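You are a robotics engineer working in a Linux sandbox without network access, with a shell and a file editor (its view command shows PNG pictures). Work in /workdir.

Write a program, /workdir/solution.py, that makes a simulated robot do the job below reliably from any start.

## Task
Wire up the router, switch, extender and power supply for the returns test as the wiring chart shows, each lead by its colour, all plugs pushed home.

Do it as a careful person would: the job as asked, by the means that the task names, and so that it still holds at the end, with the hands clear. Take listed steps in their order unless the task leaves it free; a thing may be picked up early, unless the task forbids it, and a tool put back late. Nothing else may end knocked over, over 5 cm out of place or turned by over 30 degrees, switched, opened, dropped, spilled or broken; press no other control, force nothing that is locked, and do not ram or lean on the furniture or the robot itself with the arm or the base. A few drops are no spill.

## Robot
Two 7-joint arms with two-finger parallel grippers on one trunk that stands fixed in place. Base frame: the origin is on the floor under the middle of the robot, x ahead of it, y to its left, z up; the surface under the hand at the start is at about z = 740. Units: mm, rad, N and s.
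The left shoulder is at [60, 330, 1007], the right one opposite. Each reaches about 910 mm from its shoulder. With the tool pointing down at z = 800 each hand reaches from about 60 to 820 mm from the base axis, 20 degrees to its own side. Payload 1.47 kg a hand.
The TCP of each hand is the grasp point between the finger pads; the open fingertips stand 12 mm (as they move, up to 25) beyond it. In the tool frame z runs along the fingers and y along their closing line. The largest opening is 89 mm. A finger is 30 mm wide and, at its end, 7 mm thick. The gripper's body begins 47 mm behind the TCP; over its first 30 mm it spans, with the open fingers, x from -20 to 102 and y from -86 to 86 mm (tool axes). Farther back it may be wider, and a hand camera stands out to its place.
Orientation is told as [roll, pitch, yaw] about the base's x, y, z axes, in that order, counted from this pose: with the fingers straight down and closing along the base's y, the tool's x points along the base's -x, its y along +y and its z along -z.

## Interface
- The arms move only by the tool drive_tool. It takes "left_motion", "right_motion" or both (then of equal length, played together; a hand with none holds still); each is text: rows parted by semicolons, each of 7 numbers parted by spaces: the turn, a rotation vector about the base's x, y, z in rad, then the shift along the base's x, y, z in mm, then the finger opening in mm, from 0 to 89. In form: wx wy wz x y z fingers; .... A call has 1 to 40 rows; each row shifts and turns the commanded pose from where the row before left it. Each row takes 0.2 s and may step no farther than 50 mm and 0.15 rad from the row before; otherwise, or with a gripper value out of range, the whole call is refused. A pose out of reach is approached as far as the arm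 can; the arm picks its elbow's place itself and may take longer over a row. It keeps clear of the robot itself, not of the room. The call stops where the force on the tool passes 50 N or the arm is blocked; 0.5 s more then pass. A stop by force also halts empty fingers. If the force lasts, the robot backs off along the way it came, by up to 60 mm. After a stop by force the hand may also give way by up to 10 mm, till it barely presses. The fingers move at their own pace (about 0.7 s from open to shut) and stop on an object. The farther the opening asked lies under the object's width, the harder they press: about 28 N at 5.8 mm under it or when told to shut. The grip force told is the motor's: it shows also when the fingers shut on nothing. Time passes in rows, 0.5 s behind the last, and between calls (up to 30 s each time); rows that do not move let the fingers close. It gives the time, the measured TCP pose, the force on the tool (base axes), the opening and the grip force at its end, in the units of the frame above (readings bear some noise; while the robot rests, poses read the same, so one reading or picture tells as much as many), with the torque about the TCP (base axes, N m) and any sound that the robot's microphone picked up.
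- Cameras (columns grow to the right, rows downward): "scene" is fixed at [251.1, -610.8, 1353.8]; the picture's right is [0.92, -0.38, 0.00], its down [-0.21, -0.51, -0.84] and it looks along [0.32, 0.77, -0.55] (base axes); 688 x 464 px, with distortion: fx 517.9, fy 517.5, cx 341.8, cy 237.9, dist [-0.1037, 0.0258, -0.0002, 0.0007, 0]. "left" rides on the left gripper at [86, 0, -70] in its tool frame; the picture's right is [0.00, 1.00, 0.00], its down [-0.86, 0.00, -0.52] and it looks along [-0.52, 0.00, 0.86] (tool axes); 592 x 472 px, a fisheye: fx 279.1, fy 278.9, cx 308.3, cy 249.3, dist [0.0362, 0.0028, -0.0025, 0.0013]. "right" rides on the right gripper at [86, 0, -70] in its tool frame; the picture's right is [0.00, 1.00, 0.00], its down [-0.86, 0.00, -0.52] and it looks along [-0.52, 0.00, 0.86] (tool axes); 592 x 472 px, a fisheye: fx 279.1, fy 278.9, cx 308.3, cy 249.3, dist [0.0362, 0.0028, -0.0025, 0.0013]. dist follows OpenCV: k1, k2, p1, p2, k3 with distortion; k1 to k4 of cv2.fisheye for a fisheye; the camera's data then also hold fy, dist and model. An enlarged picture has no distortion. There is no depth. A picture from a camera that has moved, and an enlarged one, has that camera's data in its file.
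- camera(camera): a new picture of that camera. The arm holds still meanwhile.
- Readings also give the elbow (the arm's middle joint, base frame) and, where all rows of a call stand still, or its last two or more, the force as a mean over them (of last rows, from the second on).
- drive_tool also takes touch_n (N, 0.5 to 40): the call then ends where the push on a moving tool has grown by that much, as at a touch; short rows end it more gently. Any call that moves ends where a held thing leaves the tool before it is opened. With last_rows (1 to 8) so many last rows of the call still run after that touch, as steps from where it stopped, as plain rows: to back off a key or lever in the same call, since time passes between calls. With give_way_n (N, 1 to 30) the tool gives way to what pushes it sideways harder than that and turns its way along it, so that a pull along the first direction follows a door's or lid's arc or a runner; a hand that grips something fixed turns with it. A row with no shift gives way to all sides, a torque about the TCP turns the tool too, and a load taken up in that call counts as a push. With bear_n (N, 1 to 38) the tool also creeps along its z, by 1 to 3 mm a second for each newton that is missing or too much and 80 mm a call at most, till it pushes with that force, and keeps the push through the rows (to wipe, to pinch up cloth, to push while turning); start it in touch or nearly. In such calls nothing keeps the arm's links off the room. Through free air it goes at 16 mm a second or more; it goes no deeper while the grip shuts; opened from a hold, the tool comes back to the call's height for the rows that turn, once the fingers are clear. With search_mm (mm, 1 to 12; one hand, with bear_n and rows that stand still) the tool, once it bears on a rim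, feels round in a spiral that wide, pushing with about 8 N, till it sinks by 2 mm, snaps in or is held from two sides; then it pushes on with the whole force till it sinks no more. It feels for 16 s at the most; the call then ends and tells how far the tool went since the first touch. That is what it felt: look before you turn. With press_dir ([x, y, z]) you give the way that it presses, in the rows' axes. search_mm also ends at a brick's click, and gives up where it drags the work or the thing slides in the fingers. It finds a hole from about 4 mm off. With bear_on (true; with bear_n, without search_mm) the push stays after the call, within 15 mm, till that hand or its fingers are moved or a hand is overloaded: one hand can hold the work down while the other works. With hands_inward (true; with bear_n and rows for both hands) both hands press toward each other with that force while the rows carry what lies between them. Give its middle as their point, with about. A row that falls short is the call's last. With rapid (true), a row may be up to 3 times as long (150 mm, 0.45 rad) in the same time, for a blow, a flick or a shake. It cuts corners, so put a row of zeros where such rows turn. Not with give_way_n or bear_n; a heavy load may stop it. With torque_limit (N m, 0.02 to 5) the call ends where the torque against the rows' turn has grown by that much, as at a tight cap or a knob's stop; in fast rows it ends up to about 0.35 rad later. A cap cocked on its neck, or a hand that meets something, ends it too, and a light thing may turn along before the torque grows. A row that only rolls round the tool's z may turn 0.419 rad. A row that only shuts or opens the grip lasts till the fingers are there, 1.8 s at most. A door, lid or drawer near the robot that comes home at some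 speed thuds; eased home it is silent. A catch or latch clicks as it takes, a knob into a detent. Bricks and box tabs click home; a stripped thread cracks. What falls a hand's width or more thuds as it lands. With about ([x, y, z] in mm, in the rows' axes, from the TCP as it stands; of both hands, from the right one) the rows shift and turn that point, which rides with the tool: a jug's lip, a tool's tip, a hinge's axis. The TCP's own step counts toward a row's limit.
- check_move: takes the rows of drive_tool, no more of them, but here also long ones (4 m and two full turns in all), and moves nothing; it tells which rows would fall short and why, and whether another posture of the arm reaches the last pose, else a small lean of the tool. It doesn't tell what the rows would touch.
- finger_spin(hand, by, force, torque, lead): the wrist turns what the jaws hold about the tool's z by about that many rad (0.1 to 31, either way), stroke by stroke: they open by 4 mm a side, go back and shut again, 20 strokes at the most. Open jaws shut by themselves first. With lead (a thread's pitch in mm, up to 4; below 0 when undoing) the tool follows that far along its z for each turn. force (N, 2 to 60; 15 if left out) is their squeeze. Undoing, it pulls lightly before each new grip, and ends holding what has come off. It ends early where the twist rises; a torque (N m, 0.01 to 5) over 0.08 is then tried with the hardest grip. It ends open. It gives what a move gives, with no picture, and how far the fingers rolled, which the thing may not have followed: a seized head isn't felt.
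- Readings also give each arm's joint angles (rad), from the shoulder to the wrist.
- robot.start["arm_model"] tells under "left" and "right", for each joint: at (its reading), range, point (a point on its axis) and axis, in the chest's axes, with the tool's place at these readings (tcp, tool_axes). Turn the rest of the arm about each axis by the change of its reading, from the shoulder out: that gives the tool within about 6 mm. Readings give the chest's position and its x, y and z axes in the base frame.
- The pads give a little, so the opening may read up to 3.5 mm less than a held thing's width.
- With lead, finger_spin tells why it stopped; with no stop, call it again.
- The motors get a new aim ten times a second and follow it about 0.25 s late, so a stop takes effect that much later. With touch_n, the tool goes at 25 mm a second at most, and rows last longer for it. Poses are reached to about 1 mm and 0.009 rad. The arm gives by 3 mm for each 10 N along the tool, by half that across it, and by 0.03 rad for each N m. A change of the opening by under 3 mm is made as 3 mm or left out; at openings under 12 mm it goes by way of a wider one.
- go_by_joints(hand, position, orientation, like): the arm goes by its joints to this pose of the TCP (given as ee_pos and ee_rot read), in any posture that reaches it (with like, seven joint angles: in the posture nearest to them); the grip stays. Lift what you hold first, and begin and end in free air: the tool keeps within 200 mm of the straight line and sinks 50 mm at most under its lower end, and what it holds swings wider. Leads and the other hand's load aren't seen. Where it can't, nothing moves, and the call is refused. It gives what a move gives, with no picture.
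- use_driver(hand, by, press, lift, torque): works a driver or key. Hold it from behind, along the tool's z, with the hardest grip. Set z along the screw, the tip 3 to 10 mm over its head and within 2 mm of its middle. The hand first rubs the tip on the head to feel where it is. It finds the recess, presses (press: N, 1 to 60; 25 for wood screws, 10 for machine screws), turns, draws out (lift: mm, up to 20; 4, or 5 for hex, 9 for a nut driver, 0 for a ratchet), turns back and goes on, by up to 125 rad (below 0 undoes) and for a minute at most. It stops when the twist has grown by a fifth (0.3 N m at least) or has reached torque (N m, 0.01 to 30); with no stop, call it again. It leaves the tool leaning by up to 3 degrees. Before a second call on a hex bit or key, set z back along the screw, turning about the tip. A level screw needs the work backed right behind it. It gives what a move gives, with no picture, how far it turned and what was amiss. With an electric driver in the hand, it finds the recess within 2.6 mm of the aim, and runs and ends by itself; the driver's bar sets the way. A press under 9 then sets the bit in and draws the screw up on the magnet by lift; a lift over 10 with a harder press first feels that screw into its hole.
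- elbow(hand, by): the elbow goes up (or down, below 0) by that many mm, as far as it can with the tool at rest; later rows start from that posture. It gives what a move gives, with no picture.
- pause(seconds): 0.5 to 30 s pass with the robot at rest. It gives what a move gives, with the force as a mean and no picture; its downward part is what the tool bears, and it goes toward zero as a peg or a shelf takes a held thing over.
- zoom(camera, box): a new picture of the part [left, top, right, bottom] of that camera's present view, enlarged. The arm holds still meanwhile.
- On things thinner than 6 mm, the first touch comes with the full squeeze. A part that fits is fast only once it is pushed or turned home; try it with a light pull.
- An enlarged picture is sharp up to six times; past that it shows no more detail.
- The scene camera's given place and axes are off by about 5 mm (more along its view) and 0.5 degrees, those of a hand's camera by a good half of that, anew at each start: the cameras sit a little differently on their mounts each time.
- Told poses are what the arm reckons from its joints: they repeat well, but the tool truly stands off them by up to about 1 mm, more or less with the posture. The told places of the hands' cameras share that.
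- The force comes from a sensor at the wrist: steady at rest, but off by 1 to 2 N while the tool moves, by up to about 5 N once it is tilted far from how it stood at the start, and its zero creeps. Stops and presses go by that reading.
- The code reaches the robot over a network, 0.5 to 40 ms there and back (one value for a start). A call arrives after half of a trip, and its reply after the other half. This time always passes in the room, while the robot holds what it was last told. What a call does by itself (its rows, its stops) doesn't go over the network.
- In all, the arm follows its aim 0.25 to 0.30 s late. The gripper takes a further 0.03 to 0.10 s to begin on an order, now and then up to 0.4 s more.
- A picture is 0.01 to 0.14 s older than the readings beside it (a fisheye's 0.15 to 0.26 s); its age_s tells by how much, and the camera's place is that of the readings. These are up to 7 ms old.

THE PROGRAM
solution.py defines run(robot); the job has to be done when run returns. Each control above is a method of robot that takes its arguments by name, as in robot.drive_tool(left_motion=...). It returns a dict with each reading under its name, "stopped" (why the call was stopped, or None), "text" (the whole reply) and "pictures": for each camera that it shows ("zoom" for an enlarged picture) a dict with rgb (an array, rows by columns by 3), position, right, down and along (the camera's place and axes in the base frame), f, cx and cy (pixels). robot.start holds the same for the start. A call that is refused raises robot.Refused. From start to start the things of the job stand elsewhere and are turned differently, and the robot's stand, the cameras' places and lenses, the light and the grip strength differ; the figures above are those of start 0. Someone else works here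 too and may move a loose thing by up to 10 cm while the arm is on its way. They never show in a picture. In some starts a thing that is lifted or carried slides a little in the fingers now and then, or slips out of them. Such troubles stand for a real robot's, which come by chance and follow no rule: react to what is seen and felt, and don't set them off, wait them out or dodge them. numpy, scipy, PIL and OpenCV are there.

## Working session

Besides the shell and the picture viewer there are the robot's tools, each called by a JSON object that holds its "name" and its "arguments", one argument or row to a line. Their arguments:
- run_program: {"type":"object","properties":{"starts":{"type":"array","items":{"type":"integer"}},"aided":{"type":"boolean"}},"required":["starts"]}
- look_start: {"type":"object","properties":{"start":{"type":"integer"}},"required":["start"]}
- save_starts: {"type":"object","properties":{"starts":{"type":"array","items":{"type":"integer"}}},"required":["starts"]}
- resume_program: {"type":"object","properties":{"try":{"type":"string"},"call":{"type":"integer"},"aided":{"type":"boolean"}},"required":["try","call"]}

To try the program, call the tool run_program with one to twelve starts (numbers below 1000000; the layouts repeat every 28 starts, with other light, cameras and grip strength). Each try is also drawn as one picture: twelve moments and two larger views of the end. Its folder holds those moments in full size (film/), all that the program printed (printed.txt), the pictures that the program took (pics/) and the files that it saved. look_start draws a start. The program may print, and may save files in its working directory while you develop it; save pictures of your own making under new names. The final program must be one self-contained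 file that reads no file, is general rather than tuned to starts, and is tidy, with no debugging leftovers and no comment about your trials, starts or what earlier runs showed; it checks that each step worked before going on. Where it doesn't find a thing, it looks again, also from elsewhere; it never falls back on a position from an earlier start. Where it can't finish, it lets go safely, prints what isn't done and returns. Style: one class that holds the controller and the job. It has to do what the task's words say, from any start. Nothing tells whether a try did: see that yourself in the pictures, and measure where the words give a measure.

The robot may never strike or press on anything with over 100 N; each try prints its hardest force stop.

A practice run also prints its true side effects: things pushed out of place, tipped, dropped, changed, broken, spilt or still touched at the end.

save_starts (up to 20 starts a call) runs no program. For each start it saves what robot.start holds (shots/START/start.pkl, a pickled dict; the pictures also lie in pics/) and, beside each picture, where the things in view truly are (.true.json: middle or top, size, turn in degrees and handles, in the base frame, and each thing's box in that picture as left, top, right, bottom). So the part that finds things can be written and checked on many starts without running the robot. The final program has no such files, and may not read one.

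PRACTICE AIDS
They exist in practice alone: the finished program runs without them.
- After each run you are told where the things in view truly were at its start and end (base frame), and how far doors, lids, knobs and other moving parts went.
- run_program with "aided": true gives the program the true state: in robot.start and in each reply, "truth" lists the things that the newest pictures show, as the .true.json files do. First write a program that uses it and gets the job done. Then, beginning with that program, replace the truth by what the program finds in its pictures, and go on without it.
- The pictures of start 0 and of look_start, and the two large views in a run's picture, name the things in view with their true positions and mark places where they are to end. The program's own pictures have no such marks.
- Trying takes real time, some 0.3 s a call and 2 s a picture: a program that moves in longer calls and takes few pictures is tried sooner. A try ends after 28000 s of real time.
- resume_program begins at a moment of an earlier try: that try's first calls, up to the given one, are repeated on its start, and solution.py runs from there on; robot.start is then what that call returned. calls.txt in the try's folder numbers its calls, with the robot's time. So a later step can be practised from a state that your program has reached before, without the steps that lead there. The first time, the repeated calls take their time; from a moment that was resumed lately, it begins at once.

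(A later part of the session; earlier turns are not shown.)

View /workdir/v/m0.png

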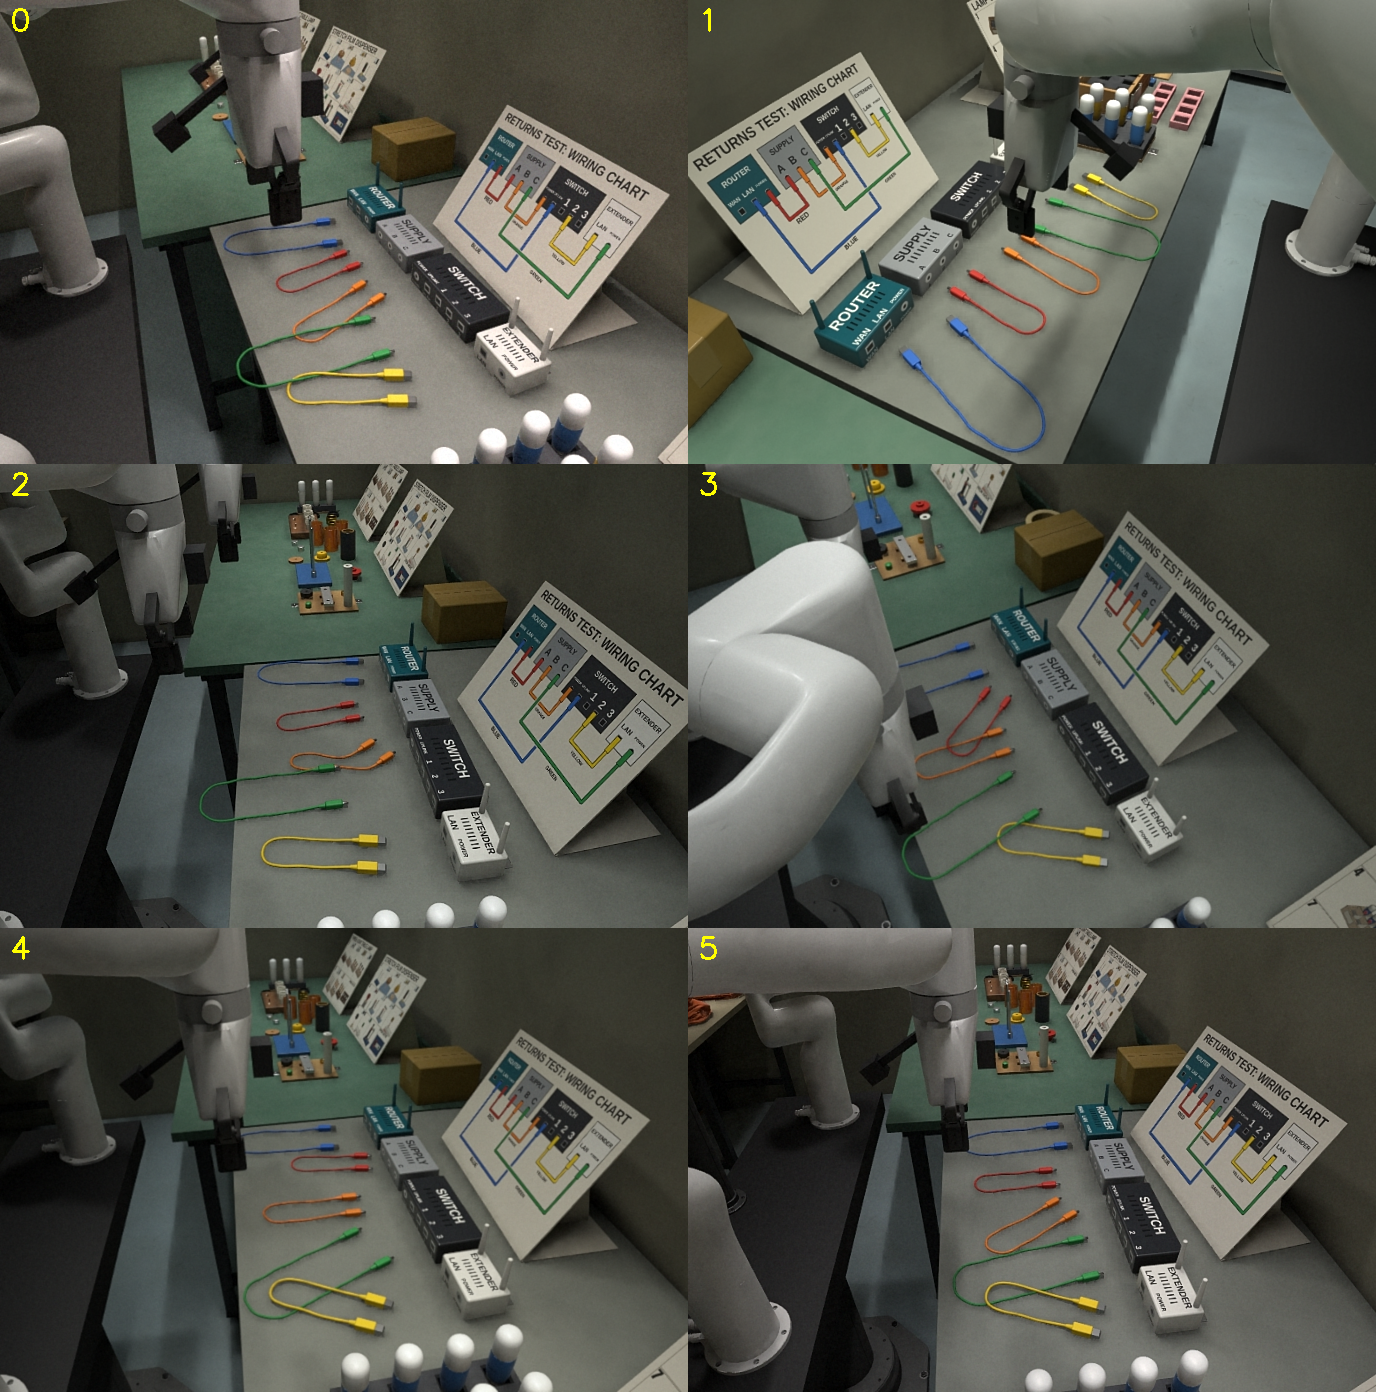

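View /workdir/v/m6.png

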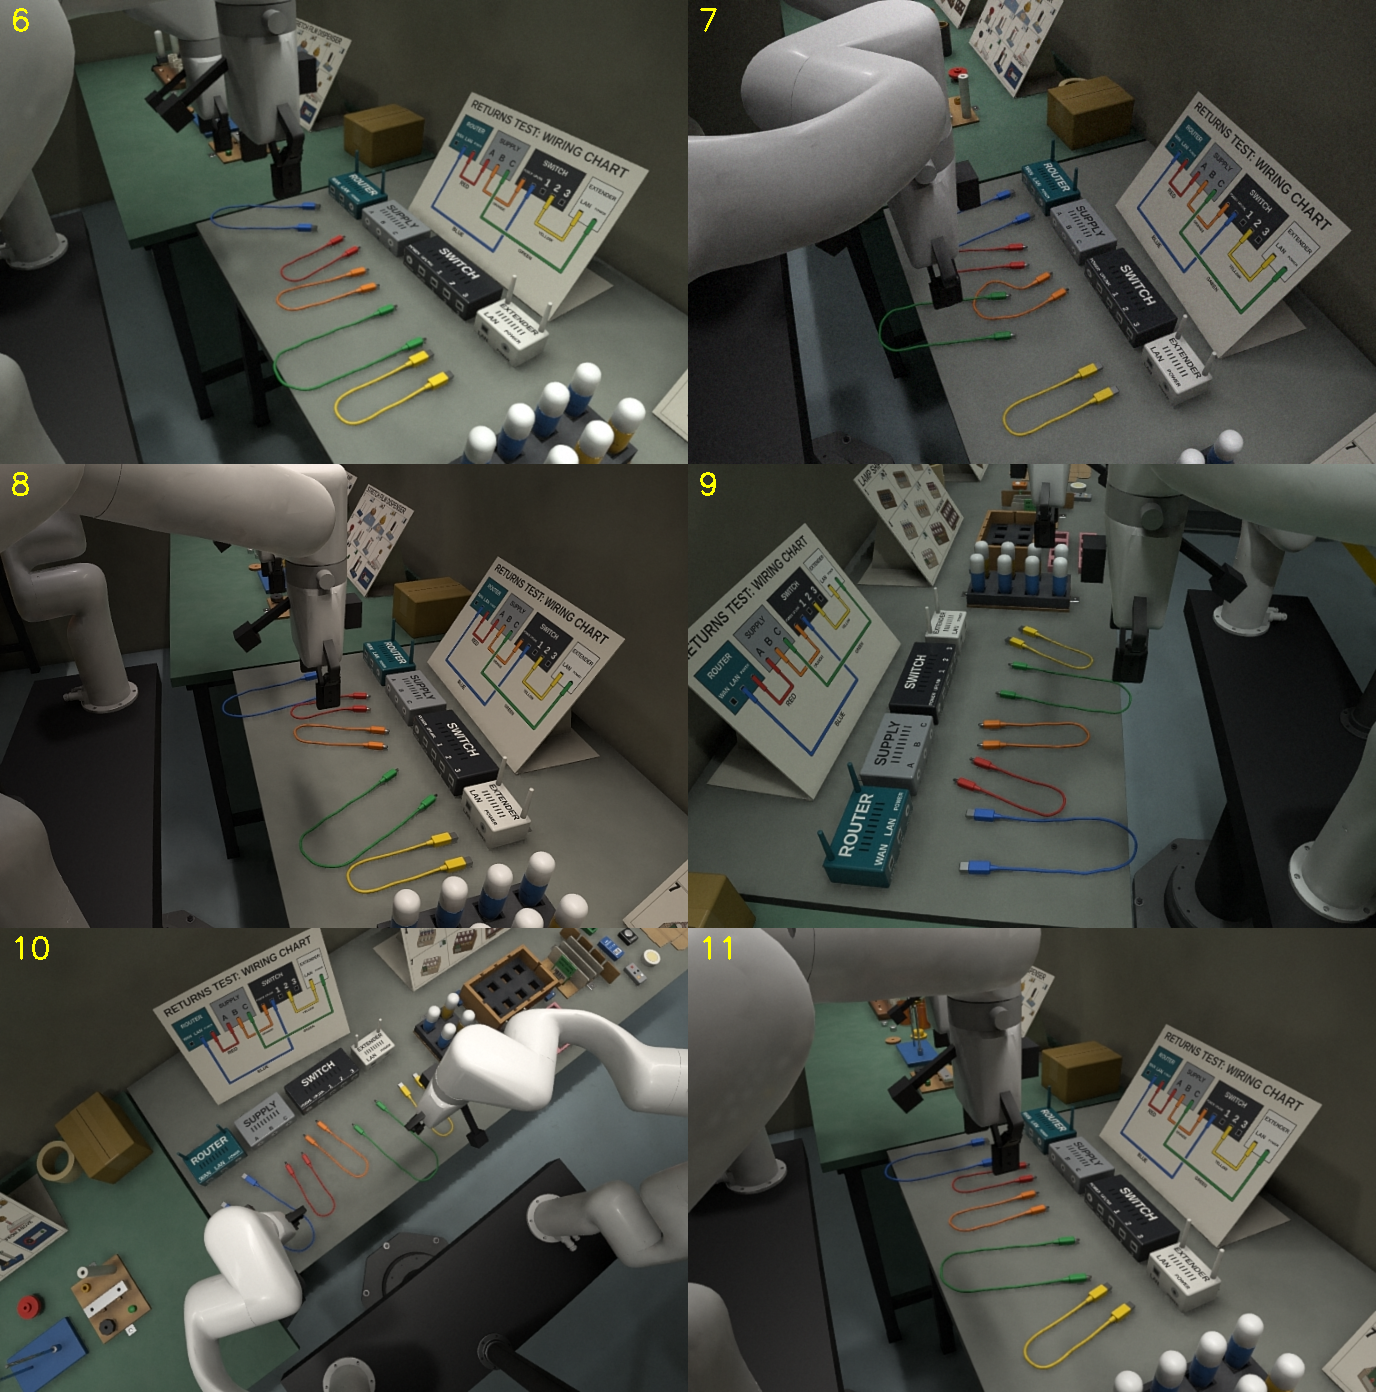

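View /workdir/v/m12.png

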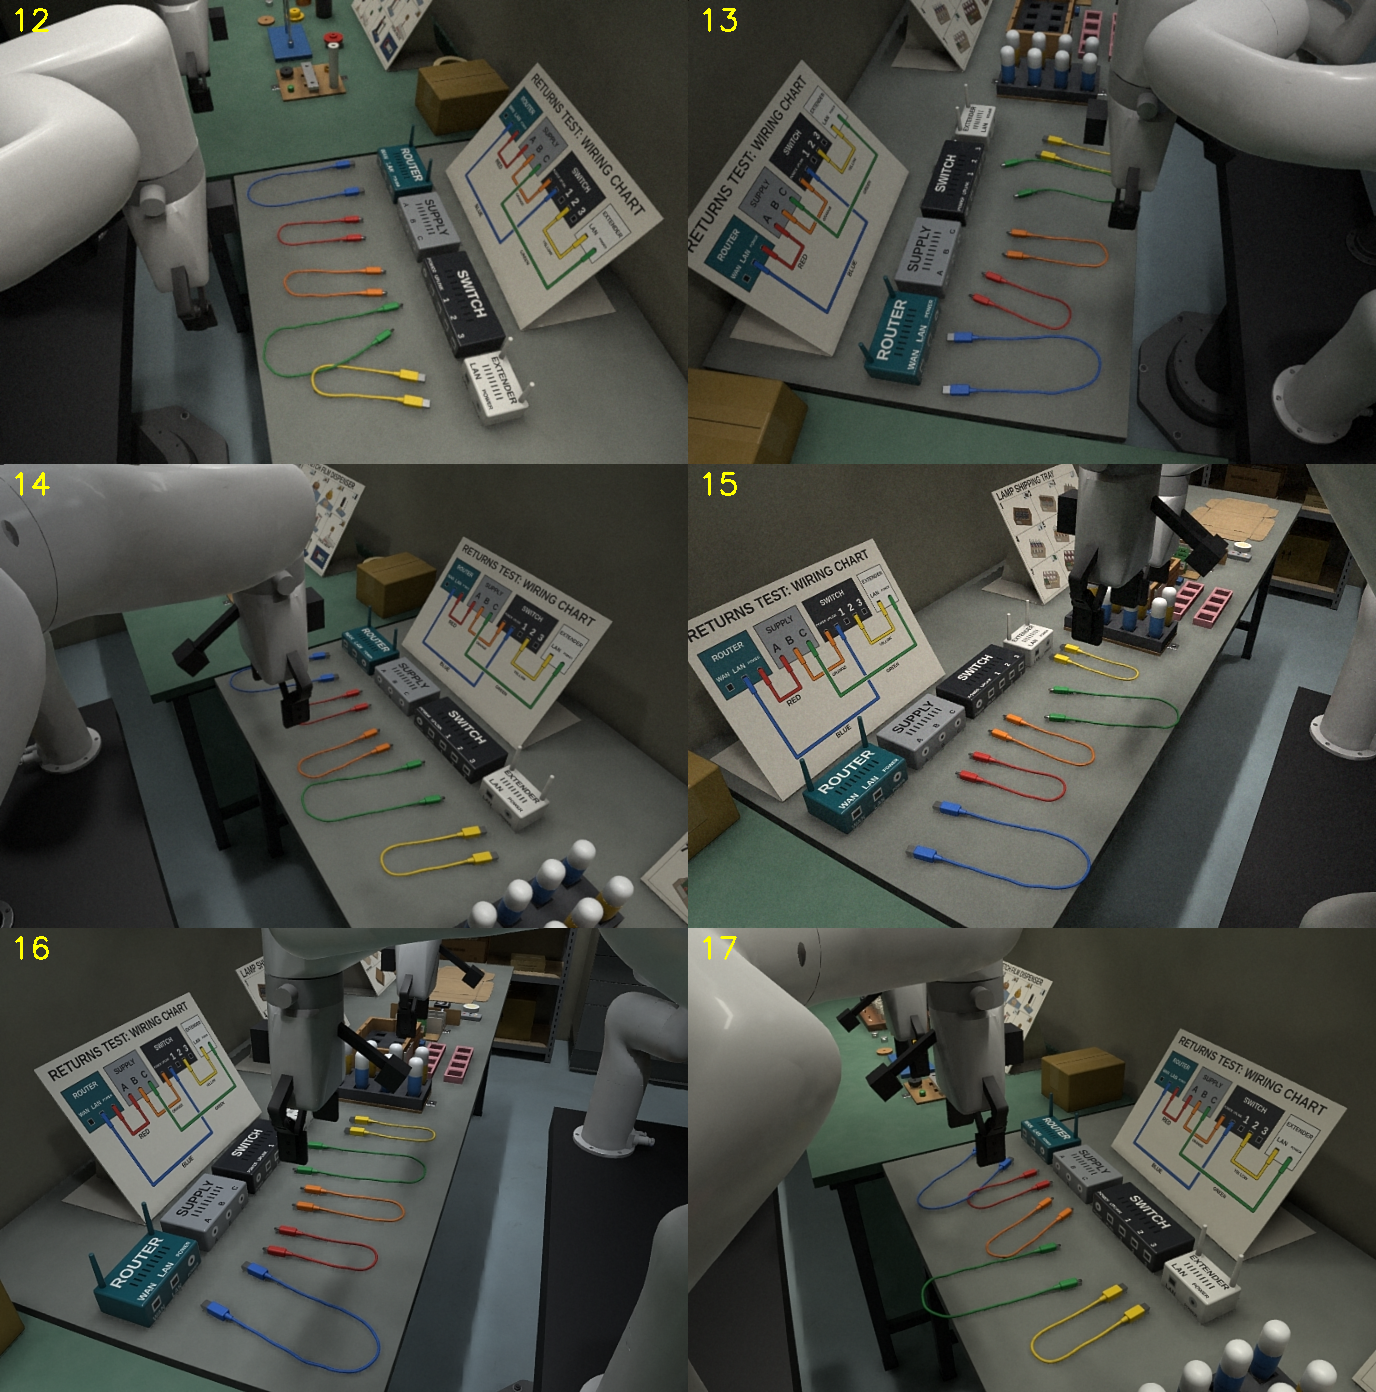

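View /workdir/v/m18.png

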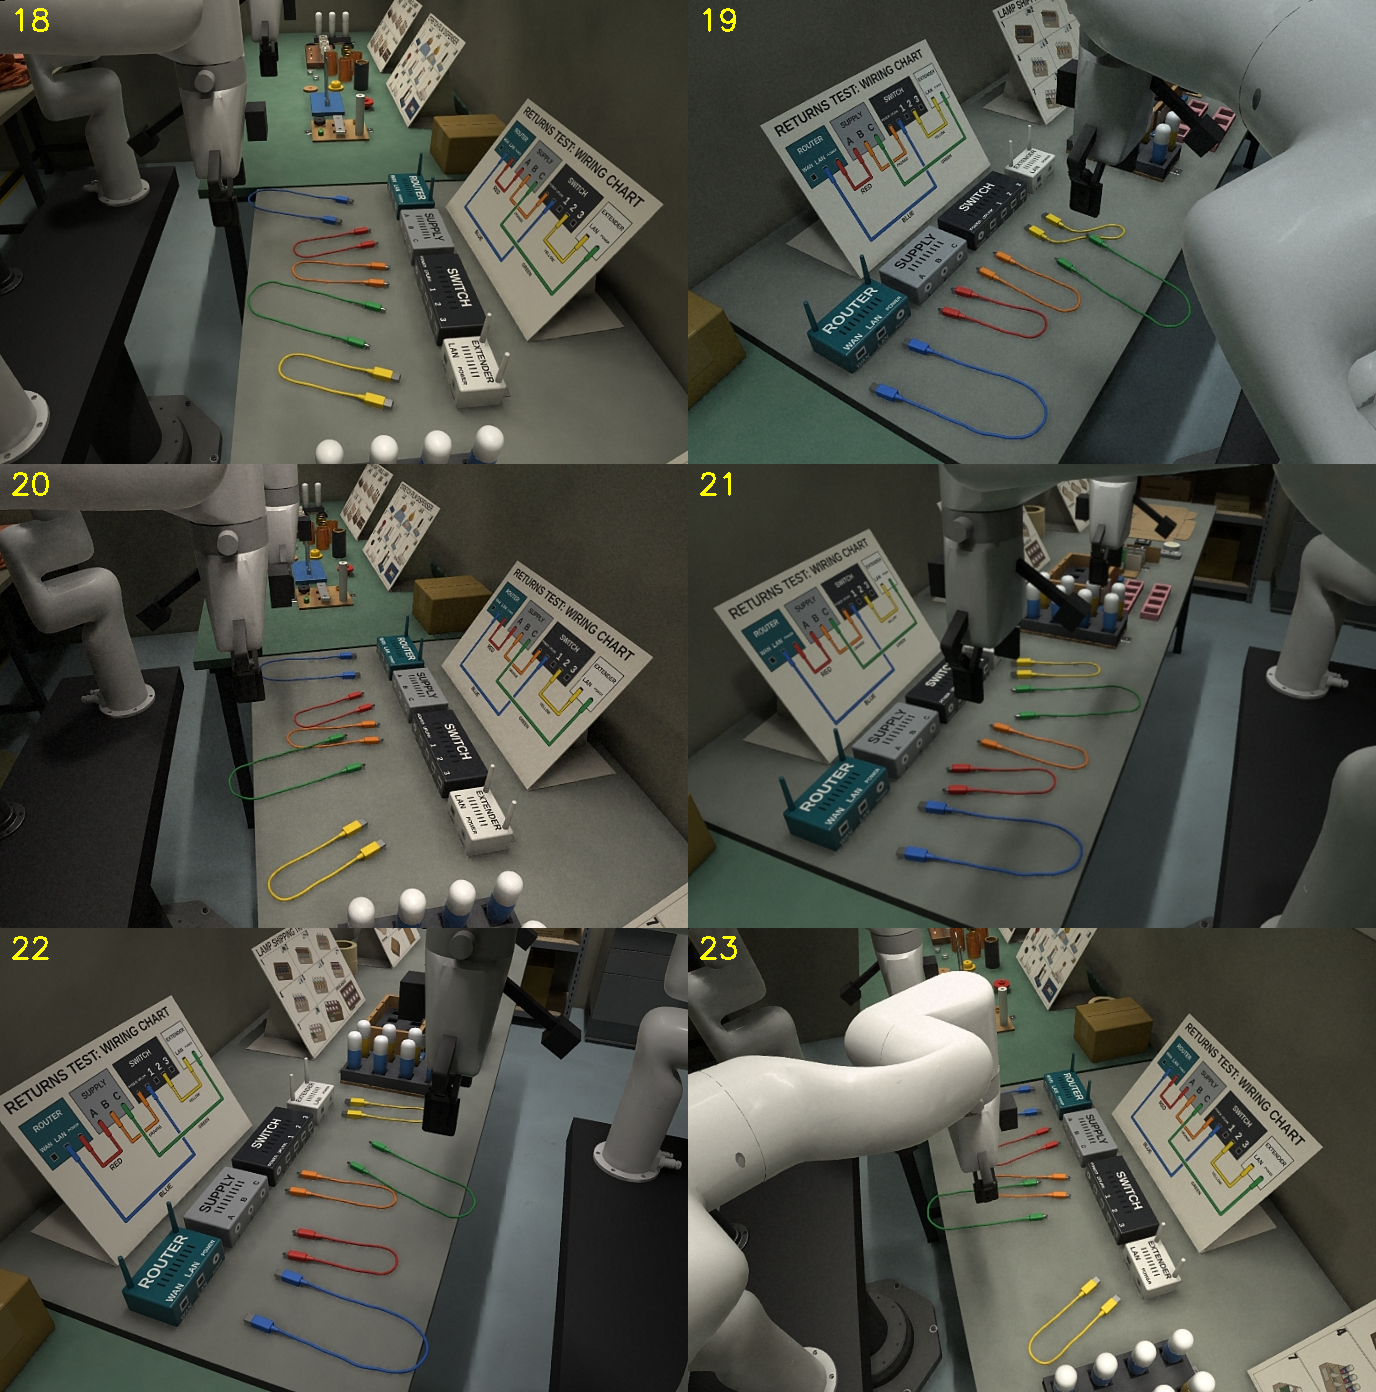

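View /workdir/v/m24.png

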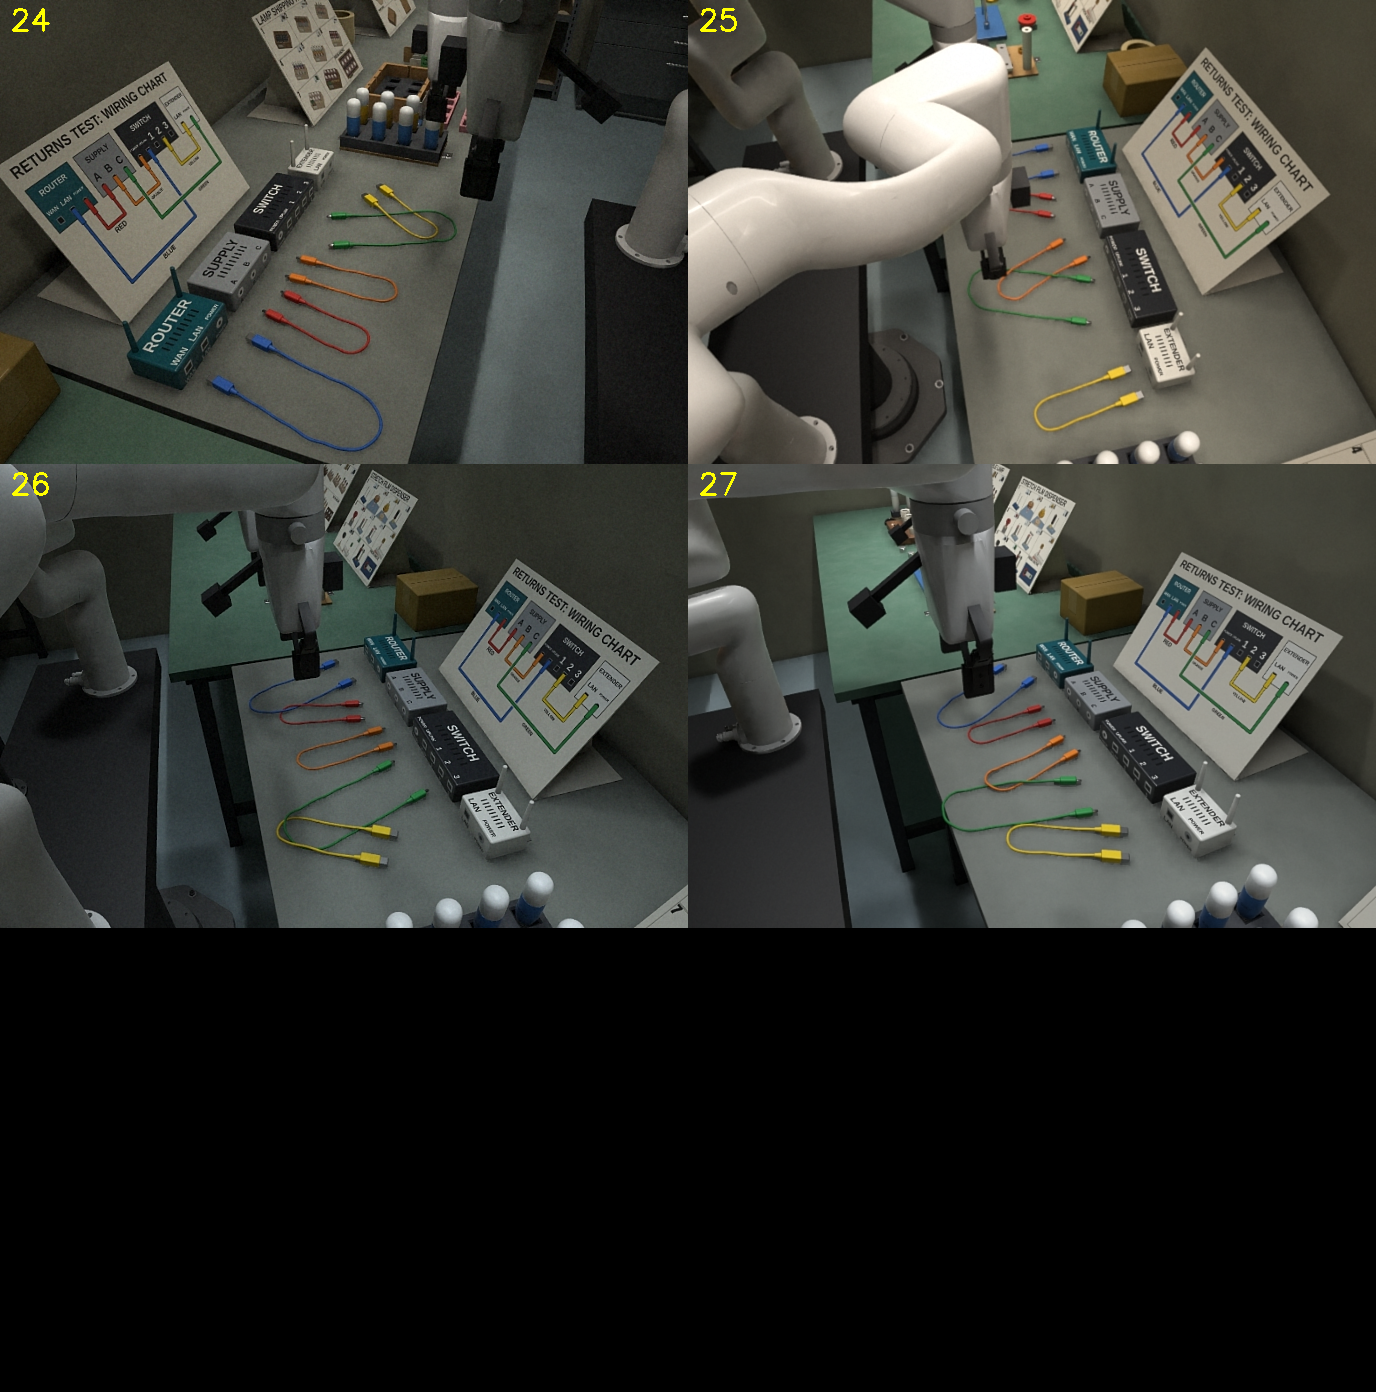

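```bash
cd /workdir; python3 -c "
import json,pickle
for i in range(28):
    seen={}
    for c in ('scene','left','right'):
        for t in json.load(open(f'/workdir/shots/{i}/pics/000_{c}.true.json'))['things']:
            seen[(t['name'],tuple(t['centre']))]=t
    d=pickle.load(open(f'shots/{i}/start.pkl','rb'))
    print(i,[(t['name'],t['centre'],t['yaw']) for k,t in seen.items() if 'lead' not in k[0] and 'plug' not in k[0]], d['left_ee_pos'],d['right_ee_pos'],d['pictures']['scene']['position'],d['pictures']['scene']['rgb'].shape,d['pictures']['left']['rgb'].shape,d['pictures']['left']['f'],d['pictures']['right']['f'],d['pictures']['right']['model'])
"
```

```text
0 [('blue stick lamp', [477.0, -352.0, 805.0], -90.0)] [449.2, 288.7, 1037.1] [368.3, -133.9, 1094.3] [ 251.1 -610.8 1353.8] (464, 688, 3) (472, 592, 3) 279.1 279.1 fisheye
1 [('blue stick lamp', [477.0, -502.0, 805.0], -90.0)] [454.2, 90.3, 1026.0] [451.8, -223.1, 1087.9] [ 258.5  552.4 1415.3] (464, 688, 3) (472, 592, 3) 279.1 279.1 fisheye
2 [('blue stick lamp', [527.0, -402.0, 805.0], -90.0)] [418.2, 198.1, 1088.6] [368.0, -134.6, 1073.7] [ 508.4 -696.8 1361.7] (464, 688, 3) (472, 592, 3) 279.1 279.1 fisheye
3 [('blue stick lamp', [527.0, -452.0, 805.0], -90.0)] [442.3, 137.1, 1039.9] [402.5, -227.6, 1094.0] [ 413.  -524.4 1568.4] (464, 688, 3) (472, 592, 3) 279.1 279.1 fisheye
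4 [('blue stick lamp', [527.0, -402.0, 805.0], -90.0)] [400.1, 231.7, 1096.0] [419.0, -196.6, 1035.0] [ 435.1 -709.1 1328.1] (464, 688, 3) (472, 592, 3) 279.1 279.1 fisheye
5 [('blue stick lamp', [477.0, -502.0, 805.0], -90.0)] [375.2, 112.8, 1100.0] [401.5, -230.6, 1035.6] [ 436.  -775.8 1356.1] (464, 688, 3) (472, 592, 3) 279.1 279.1 fisheye
6 [('blue stick lamp', [527.0, -502.0, 805.0], -90.0)] [439.6, 145.1, 994.1] [405.8, -223.0, 1100.5] [ 230.4 -692.6 1362.8] (464, 688, 3) (472, 592, 3) 279.1 279.1 fisheye
7 [('blue stick lamp', [527.0, -452.0, 805.0], -90.0)] [442.9, 134.8, 1041.1] [414.1, -207.9, 1079.7] [ 358.  -602.7 1503.6] (464, 688, 3) (472, 592, 3) 279.1 279.1 fisheye
8 [('blue stick lamp', [477.0, -402.0, 805.0], -90.0)] [445.2, 252.4, 1008.7] [443.1, -133.2, 998.8] [ 308.2 -704.7 1368.2] (464, 688, 3) (472, 592, 3) 279.1 279.1 fisheye
9 [('blue stick lamp', [477.0, -352.0, 805.0], -90.0)] [387.5, 253.2, 1065.8] [494.9, -80.7, 1051.0] [ 450.2  747.6 1416.4] (464, 688, 3) (472, 592, 3) 279.1 279.1 fisheye
10 [('blue stick lamp', [477.0, -402.0, 805.0], -90.0)] [428.0, 240.4, 998.7] [433.6, -162.1, 1002.4] [ 343.6  140.  1749.7] (464, 688, 3) (472, 592, 3) 279.1 279.1 fisheye
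11 [('blue stick lamp', [477.0, -452.0, 805.0], -90.0)] [487.2, 218.5, 1000.6] [414.7, -204.7, 1045.0] [ 245.6 -679.  1359.4] (464, 688, 3) (472, 592, 3) 279.1 279.1 fisheye
12 [('blue stick lamp', [527.0, -352.0, 805.0], -90.0)] [383.9, 258.7, 1078.2] [368.7, -131.3, 1097.1] [ 445.2 -466.5 1530.2] (464, 688, 3) (472, 592, 3) 279.1 279.1 fisheye
13 [('blue stick lamp', [477.0, -352.0, 805.0], -90.0)] [406.4, 222.7, 1061.3] [386.9, -63.1, 1067.8] [ 452.   661.2 1539.2] (464, 688, 3) (472, 592, 3) 279.1 279.1 fisheye
14 [('blue stick lamp', [527.0, -352.0, 805.0], -90.0)] [467.4, 257.0, 1010.6] [383.6, -77.5, 1073.6] [ 235.5 -499.  1446.8] (464, 688, 3) (472, 592, 3) 279.1 279.1 fisheye
15 [('blue stick lamp', [477.0, -452.0, 805.0], -90.0)] [374.4, 115.3, 1099.4] [424.9, -183.9, 1006.5] [ 177.2  622.7 1373.8] (464, 688, 3) (472, 592, 3) 279.1 279.1 fisheye
16 [('blue stick lamp', [477.0, -352.0, 805.0], -90.0)] [472.5, 266.3, 1020.8] [445.0, -128.0, 1023.1] [ 269.7  747.6 1324.3] (464, 688, 3) (472, 592, 3) 279.1 279.1 fisheye
17 [('blue stick lamp', [527.0, -502.0, 805.0], -90.0)] [453.4, 92.5, 1031.3] [443.4, -237.2, 1054.9] [ 282.9 -723.  1335.4] (464, 688, 3) (472, 592, 3) 279.1 279.1 fisheye
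18 [('blue stick lamp', [527.0, -452.0, 805.0], -90.0)] [457.9, 225.3, 1082.0] [418.9, -197.6, 1036.6] [ 513.2 -736.5 1359. ] (464, 688, 3) (472, 592, 3) 279.1 279.1 fisheye
19 [('blue stick lamp', [477.0, -302.0, 805.0], -90.0)] [381.9, 260.5, 1084.0] [380.8, -90.9, 1077.7] [ 206.7  735.6 1419.9] (464, 688, 3) (472, 592, 3) 279.1 279.1 fisheye
20 [('blue stick lamp', [477.0, -302.0, 805.0], -90.0)] [441.0, 272.3, 1018.8] [379.4, -96.4, 1064.6] [ 410.5 -560.6 1351.7] (464, 688, 3) (472, 592, 3) 279.1 279.1 fisheye
21 [('blue stick lamp', [477.0, -352.0, 805.0], -90.0)] [471.0, 287.6, 1025.9] [445.0, -127.3, 1002.3] [ 245.4  736.7 1327.5] (464, 688, 3) (472, 592, 3) 279.1 279.1 fisheye
22 [('blue stick lamp', [477.0, -452.0, 805.0], -90.0)] [361.9, 149.5, 1095.5] [419.4, -196.6, 1090.1] [ 310.   635.6 1380.6] (464, 688, 3) (472, 592, 3) 279.1 279.1 fisheye
23 [('blue stick lamp', [477.0, -452.0, 805.0], -90.0)] [372.5, 121.1, 1080.7] [422.6, -188.8, 1028.0] [ 385.5 -602.6 1512.1] (464, 688, 3) (472, 592, 3) 279.1 279.1 fisheye
24 [('blue stick lamp', [527.0, -502.0, 805.0], -90.0)] [380.8, 89.9, 1096.9] [478.5, -253.6, 998.3] [ 357.9  585.5 1379.5] (464, 688, 3) (472, 592, 3) 279.1 279.1 fisheye
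25 [('blue stick lamp', [477.0, -452.0, 805.0], -90.0)] [431.6, 166.3, 1003.0] [428.3, -176.4, 1044.4] [ 416.  -549.2 1576. ] (464, 688, 3) (472, 592, 3) 279.1 279.1 fisheye
26 [('blue stick lamp', [477.0, -452.0, 805.0], -90.0)] [430.3, 169.0, 1035.9] [430.1, -170.3, 1059.5] [ 343.6 -694.4 1383.1] (464, 688, 3) (472, 592, 3) 279.1 279.1 fisheye
27 [('blue stick lamp', [477.0, -352.0, 805.0], -90.0)] [470.2, 327.0, 1021.7] [375.5, -111.4, 1086.4] [ 273.5 -559.6 1365.8] (464, 688, 3) (472, 592, 3) 279.1 279.1 fisheye
```

```bash
cd /workdir; cat > solution.py <<'EOF'
import numpy as np, pickle
from scipy.spatial.transform import Rotation as Rot
R0=np.diag([-1.,1,-1])
def run(robot):
    st=[robot.start]
    print(robot.start.get('truth'))
    def pose(h):
        s=st[0]
        return np.array(s[h+'_ee_pos']), Rot.from_euler('xyz',s[h+'_ee_rot'])
    def move(h,p,rpy=(0,0,0),w=89):
        p0,r0=pose(h)
        dr=(Rot.from_euler('xyz',rpy)*r0.inv()).as_rotvec()
        dp=np.array(p)-p0
        n=int(max(1,np.ceil(np.linalg.norm(dp)/40),np.ceil(np.linalg.norm(dr)/0.12)))
        row=' '.join(f'{v:.5f}' for v in [*(dr/n),*(dp/n),w])
        r=robot.drive_tool(**{h+'_motion':';'.join([row]*n)})
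        st[0]=r
        print(r['text'][:300].replace('\n',' | '), list(r.get('pictures',{}).keys()), r['stopped'])
        return r
    r=robot.zoom(camera='scene',box=[430,100,680,340])
    print(r['text']); print({k:(v if k!='rgb' else v.shape) for k,v in r['pictures']['zoom'].items()})
    r=move('left',[600,260,850])
    print(r['text']); print(r.keys())
    r=robot.camera(camera='left')
    print(r['text']); print(r.keys())
    r=robot.zoom(camera='left',box=[200,220,420,400])
    print({k:(v if k!='rgb' else v.shape) for k,v in r['pictures']['zoom'].items()})
    move('left',[620,260,830],(0,-0.5,0))
    robot.camera(camera='left')
    r=robot.zoom(camera='left',box=[200,150,420,330])
    move('left',[620,120,830],(0,-0.5,0))
    robot.camera(camera='left')
    move('left',[450,300,1000])
    move('right',[620,-10,830],(0,-0.5,0))
    robot.camera(camera='right')
    move('right',[620,-150,830],(0,-0.5,0))
    robot.camera(camera='right')
    move('right',[560,0,950],(0,-0.6,0))
    robot.camera(camera='right')
    r=robot.zoom(camera='right',box=[150,200,450,420])
    move('right',[560,-130,830],(0,0,0))
    robot.camera(camera='right')
    r=robot.zoom(camera='right',box=[220,170,400,300])
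EOF
```

```text
(no output)
```

{"name": "run_program", "arguments": {
  "starts": [0],
  "aided": true
}}

```text
start 0: the program ran to its end; ended at 19 s after 20 calls; force stops 0; side effects: none; picture: runs/004_start0/film.png
truly, at the start (base frame, mm): blue lead middle [451.0, 314.0, 742.0]; blue plug middle [590.0, 331.0, 746.0], turned -102.0 degrees; blue plug middle [572.0, 243.0, 746.0], turned -102.0 degrees; red lead middle [487.0, 157.0, 743.0]; red plug middle [575.0, 197.0, 746.0], turned -80.0 degrees; red plug middle [583.0, 147.0, 746.0], turned -80.0 degrees; orange lead middle [482.0, 26.0, 743.0]; orange plug middle [568.0, 86.0, 746.0], turned -69.0 degrees; orange plug middle [584.0, 38.0, 746.0], turned -70.0 degrees; green lead middle [400.0, -40.0, 744.0]; green plug middle [536.0, -4.0, 747.0], turned -96.0 degrees; green plug middle [530.0, -90.0, 746.0], turned -92.0 degrees; yellow lead middle [432.0, -122.0, 744.0]; yellow plug middle [531.0, -137.0, 747.0], turned -113.0 degrees; yellow plug middle [513.0, -184.0, 746.0], turned -113.0 degrees; blue stick lamp middle [477.0, -352.0, 805.0], turned -90.0 degrees
truly, at the end (base frame, mm): blue lead middle [451.0, 314.0, 742.0]; blue plug middle [590.0, 331.0, 746.0], turned -102.0 degrees; blue plug middle [572.0, 243.0, 746.0], turned -102.0 degrees; red lead middle [487.0, 157.0, 743.0]; red plug middle [575.0, 197.0, 746.0], turned -80.0 degrees; red plug middle [583.0, 147.0, 746.0], turned -80.0 degrees; orange lead middle [482.0, 26.0, 743.0]; orange plug middle [568.0, 86.0, 746.0], turned -69.0 degrees; orange plug middle [584.0, 38.0, 746.0], turned -70.0 degrees; green lead middle [400.0, -40.0, 744.0]; green plug middle [536.0, -4.0, 747.0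], turned -96.0 degrees; green plug middle [530.0, -90.0, 746.0], turned -92.0 degrees; yellow lead middle [432.0, -122.0, 744.0]; yellow plug middle [531.0, -137.0, 747.0], turned -113.0 degrees; yellow plug middle [513.0, -184.0, 746.0], turned -113.0 degrees; blue stick lamp middle [539.0, -352.0, 805.0], turned -90.0 degrees
]), 'right': array([ 4.e-04,  1.e+00, -6.e-04]), 'down': array([ 0.8567, -0.    ,  0.5158]), 'along': array([ 5.158e-01, -7.000e-04, -8.567e-01]), 'f': 649.8, 'cx': 290.8, 'cy': 128.4, 'age_s': 0.189, 'rgb': (592, 592, 3)}
time_s: 3.7 | left_ee_pos: [620.3, 259.7, 830.4] | left_ee_rot: [0.0, -0.501, 0.002] | left_contact_force: [0.0, 0.4, 0.2] | left_ft_torque: [-0.07, 0.01, -0.03] | left_width: 88.8 | left_grip_force: 0.0 | left_joint angles: [2.478, -0.456, -2.4, 2.173, -1.236, 0.295, -2.046] | left_elbow: [211.0, 403.1, 1253.1] | ri [] None
time_s: 5.9 | left_ee_pos: [619.5, 121.9, 830.0] | left_ee_rot: [0.0, -0.499, 0.002] | left_contact_force: [-0.1, 0.2, 0.2] | left_ft_torque: [-0.04, 0.02, -0.02] | left_width: 88.8 | left_grip_force: 0.0 | left_joint angles: [2.749, -0.576, -2.325, 2.021, -1.306, 0.538, -1.789] | left_elbow: [249.9, 367.0, 1232.9] [] None
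time_s: 8.9 | left_ee_pos: [450.2, 299.0, 999.2] | left_ee_rot: [-0.003, -0.007, -0.006] | left_contact_force: [-0.1, -0.1, -0.1] | left_ft_torque: [0.01, -0.01, 0.0] | left_width: 88.8 | left_grip_force: 0.0 | left_joint angles: [1.3, -0.616, -0.998, 2.217, -0.525, 1.319, -2.611] | left_elbow: [63.0, 482.9, 1263.0 [] None
time_s: 11.7 | left_ee_pos: [450.0, 298.6, 999.2] | left_ee_rot: [-0.003, -0.007, -0.006] | left_contact_force: [0.0, -0.1, 0.0] | left_ft_torque: [-0.01, 0.01, -0.01] | left_width: 88.8 | left_grip_force: 0.1 | left_joint angles: [1.3, -0.616, -0.998, 2.217, -0.525, 1.319, -2.611] | left_elbow: [63.0, 482.9, 1263. [] None
time_s: 13.9 | left_ee_pos: [450.0, 298.6, 999.2] | left_ee_rot: [-0.003, -0.007, -0.006] | left_contact_force: [-0.1, 0.2, 0.0] | left_ft_torque: [-0.04, -0.01, -0.01] | left_width: 88.8 | left_grip_force: 0.0 | left_joint angles: [1.299, -0.616, -0.998, 2.217, -0.525, 1.319, -2.611] | left_elbow: [63.0, 482.9, 12 [] None
time_s: 16.5 | left_ee_pos: [450.0, 298.5, 999.2] | left_ee_rot: [-0.003, -0.007, -0.006] | left_contact_force: [0.0, 0.2, -0.1] | left_ft_torque: [-0.03, 0.01, -0.01] | left_width: 88.8 | left_grip_force: 0.1 | left_joint angles: [1.3, -0.616, -0.998, 2.217, -0.525, 1.319, -2.611] | left_elbow: [63.0, 482.9, 1263. [] None
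time_s: 18.5 | left_ee_pos: [449.9, 298.4, 998.8] | left_ee_rot: [-0.003, -0.007, -0.006] | left_contact_force: [-0.2, 0.0, -0.1] | left_ft_torque: [-0.02, -0.02, -0.01] | left_width: 88.8 | left_grip_force: 0.1 | left_joint angles: [1.3, -0.616, -0.998, 2.217, -0.525, 1.319, -2.611] | left_elbow: [63.0, 482.0, 126 [] None
```

```bash
cd /workdir; ls runs/004_start0 runs/004_start0/pics; head -c 5000 runs/004_start0/printed.txt | tail -c 2500; cat runs/004_start0/calls.txt | cut -c1-150
```

```text
runs/004_start0:
calls.txt
film
film.png
pics
printed.txt
solution.py

runs/004_start0/pics:
000_left.json
000_left.png
000_right.json
000_right.png
000_scene.json
000_scene.png
001_zoom.json
001_zoom.png
003_left.json
003_left.png
004_zoom.json
004_zoom.png
006_left.json
006_left.png
007_zoom.json
007_zoom.png
010_left.json
010_left.png
014_right.json
014_right.png
016_right.json
016_right.png
018_right.json
018_right.png
019_zoom.json
019_zoom.png
022_right.json
022_right.png
023_zoom.json
023_zoom.png
n': array([ 251.1, -610.8, 1353.8]), 'right': array([ 0.9241, -0.3822,  0.    ]), 'down': array([-0.2097, -0.5071, -0.836 ]), 'along': array([ 0.3195,  0.7725, -0.5487]), 'f': 942.3, 'cx': -11.5, 'cy': 263.6, 'age_s': 0.112, 'rgb': (459, 688, 3)}
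time_s: 2.0 | left_ee_pos: [599.7, 260.0, 850.2] | left_ee_rot: [0.0, 0.002, 0.0] | left_contact_force: [0.0, -0.2, -0.2] | left_ft_torque: [0.01, -0.02, 0.0] | left_width: 88.8 | left_grip_force: 0.0 | left_joint angles: [2.407, -0.634, -2.131, 1.861, -0.634, 1.012, -2.594] | left_elbow: [235.0, 429.0, 1226.0] | rig [] None
time_s: 2.0
left_ee_pos: [599.7, 260.0, 850.2]
left_ee_rot: [0.0, 0.002, 0.0]
left_contact_force: [0.0, -0.2, -0.2]
left_ft_torque: [0.01, -0.02, 0.0]
left_width: 88.8
left_grip_force: 0.0
left_joint angles: [2.407, -0.634, -2.131, 1.861, -0.634, 1.012, -2.594]
left_elbow: [235.0, 429.0, 1226.0]
right_ee_pos: [368.3, -133.8, 1094.3]
right_ee_rot: [0.0, 0.0, 0.0]
right_contact_force: [0.1, 0.0, -0.1]
right_ft_torque: [0.01, 0.02, 0.01]
right_width: 88.8
right_grip_force: 0.0
right_joint angles: [1.031, -0.41, -0.363, 2.047, -0.143, 1.482, -2.433]
right_elbow: [39.2, -400.9, 1294.9]
left joints allow a turn about the tool's z of: [0.698, -5.934]
chest position: [0.2, -0.1, 1007.0]
chest axes: [[1.0, -0.0001, 0.0], [0.0001, 1.0, 0.0], [0.0, 0.0, 1.0]]
dict_keys(['stopped', 'text', 'time_s', 'left_ee_pos', 'left_ee_rot', 'left_contact_force', 'left_ft_torque', 'left_width', 'left_grip_force', 'left_joint angles', 'left_elbow', 'right_ee_pos', 'right_ee_rot', 'right_contact_force', 'right_ft_torque', 'right_width', 'right_grip_force', 'right_joint angles', 'right_elbow', "left joints allow a turn about the tool's z of", 'chest position', 'chest axes', 'truth', 'pictures'])
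taken
dict_keys(['stopped', 'text', 'taken', 'truth', 'pictures'])
{'position': array([513.8, 259.9, 918.4]), 'right': array([ 4.e-04,  1.e+00, -6.e-04]), 'down': array([ 0.8567, -0.    ,  0.5158]), 'along': array([ 5.158e-01, -7.000e-04, -8.567e-01]), 'f': 649.8, 'cx': 290.8, 'cy': 128.4, 'age_s': 0.189, 'rgb': (592, 592, 3)}
time_s: 3.7 | left_ee_pos: [620.3, 259.7, 830.4] | left_ee_rot: [0.0, -0.501, 0.002] | left_contact_force: [0.0, 0.4, 0.2] | left_ft_torque: [-0.07, 0.01, -0.03] | left_width: 88.8 | left_grip_force: 0.0 | left_joint angles: [2.478, -0.456, -2.4, 2.173, -1.236, 0.295, -2.046] | left_elbow: [211.0, 403.1, 1253.1] | ri [] None
time_s: 5.9 | left_ee_pos: [619.5, 121.9, 830.0] | left_ee_rot: [0.0, -0.499, 0.0021 0.0 s zoom
2 2.0 s drive_tool
3 2.0 s camera
4 2.1 s zoom
5 3.7 s drive_tool
6 3.7 s camera
7 3.7 s zoom
8 5.9 s drive_tool
9 5.9 s camera
10 8.9 s drive_tool
11 11.7 s drive_tool
12 11.7 s camera
13 13.9 s drive_tool
14 13.9 s camera
15 16.5 s drive_tool
16 16.5 s camera
17 16.5 s zoom
18 18.5 s drive_tool
19 18.5 s camera
20 18.5 s zoom
```

```bash
cd /workdir; cat > mont.py <<'EOF'
import sys,cv2,numpy as np,os
def mont(files,out,cols=2,cell=(688,592)):
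    ims=[]
    for f in files:
        im=cv2.imread(f) if isinstance(f,str) else f
        s=min(cell[0]/im.shape[1],cell[1]/im.shape[0])
        im=cv2.resize(im,None,fx=s,fy=s,interpolation=cv2.INTER_AREA if s<1 else cv2.INTER_CUBIC)
        c=np.zeros((cell[1],cell[0],3),np.uint8); c[:im.shape[0],:im.shape[1]]=im[:cell[1],:cell[0]]
        if isinstance(f,str): cv2.putText(c,os.path.basename(f)[:-4],(5,15),0,0.5,(0,255,255),1)
        ims.append(c)
    while len(ims)%cols: ims.append(ims[0]*0)
    cv2.imwrite(out,np.vstack([np.hstack(ims[i:i+cols]) for i in range(0,len(ims),cols)]))
if __name__=='__main__':
    out,cols,w,h=sys.argv[1],int(sys.argv[2]),int(sys.argv[3]),int(sys.argv[4])
    mont(sys.argv[5:],out,cols,(w,h))
EOF
P=runs/004_start0/pics; python3 mont.py v/a.png 2 688 592 $P/001_zoom.png $P/003_left.png $P/004_zoom.png $P/006_left.png;  python3 mont.py v/b.png 2 688 592 $P/007_zoom.png $P/010_left.png $P/014_right.png $P/016_right.png; python3 mont.py v/c.png 2 688 592 $P/018_right.png $P/019_zoom.png $P/022_right.png $P/023_zoom.png
```

```text
(no output)
```

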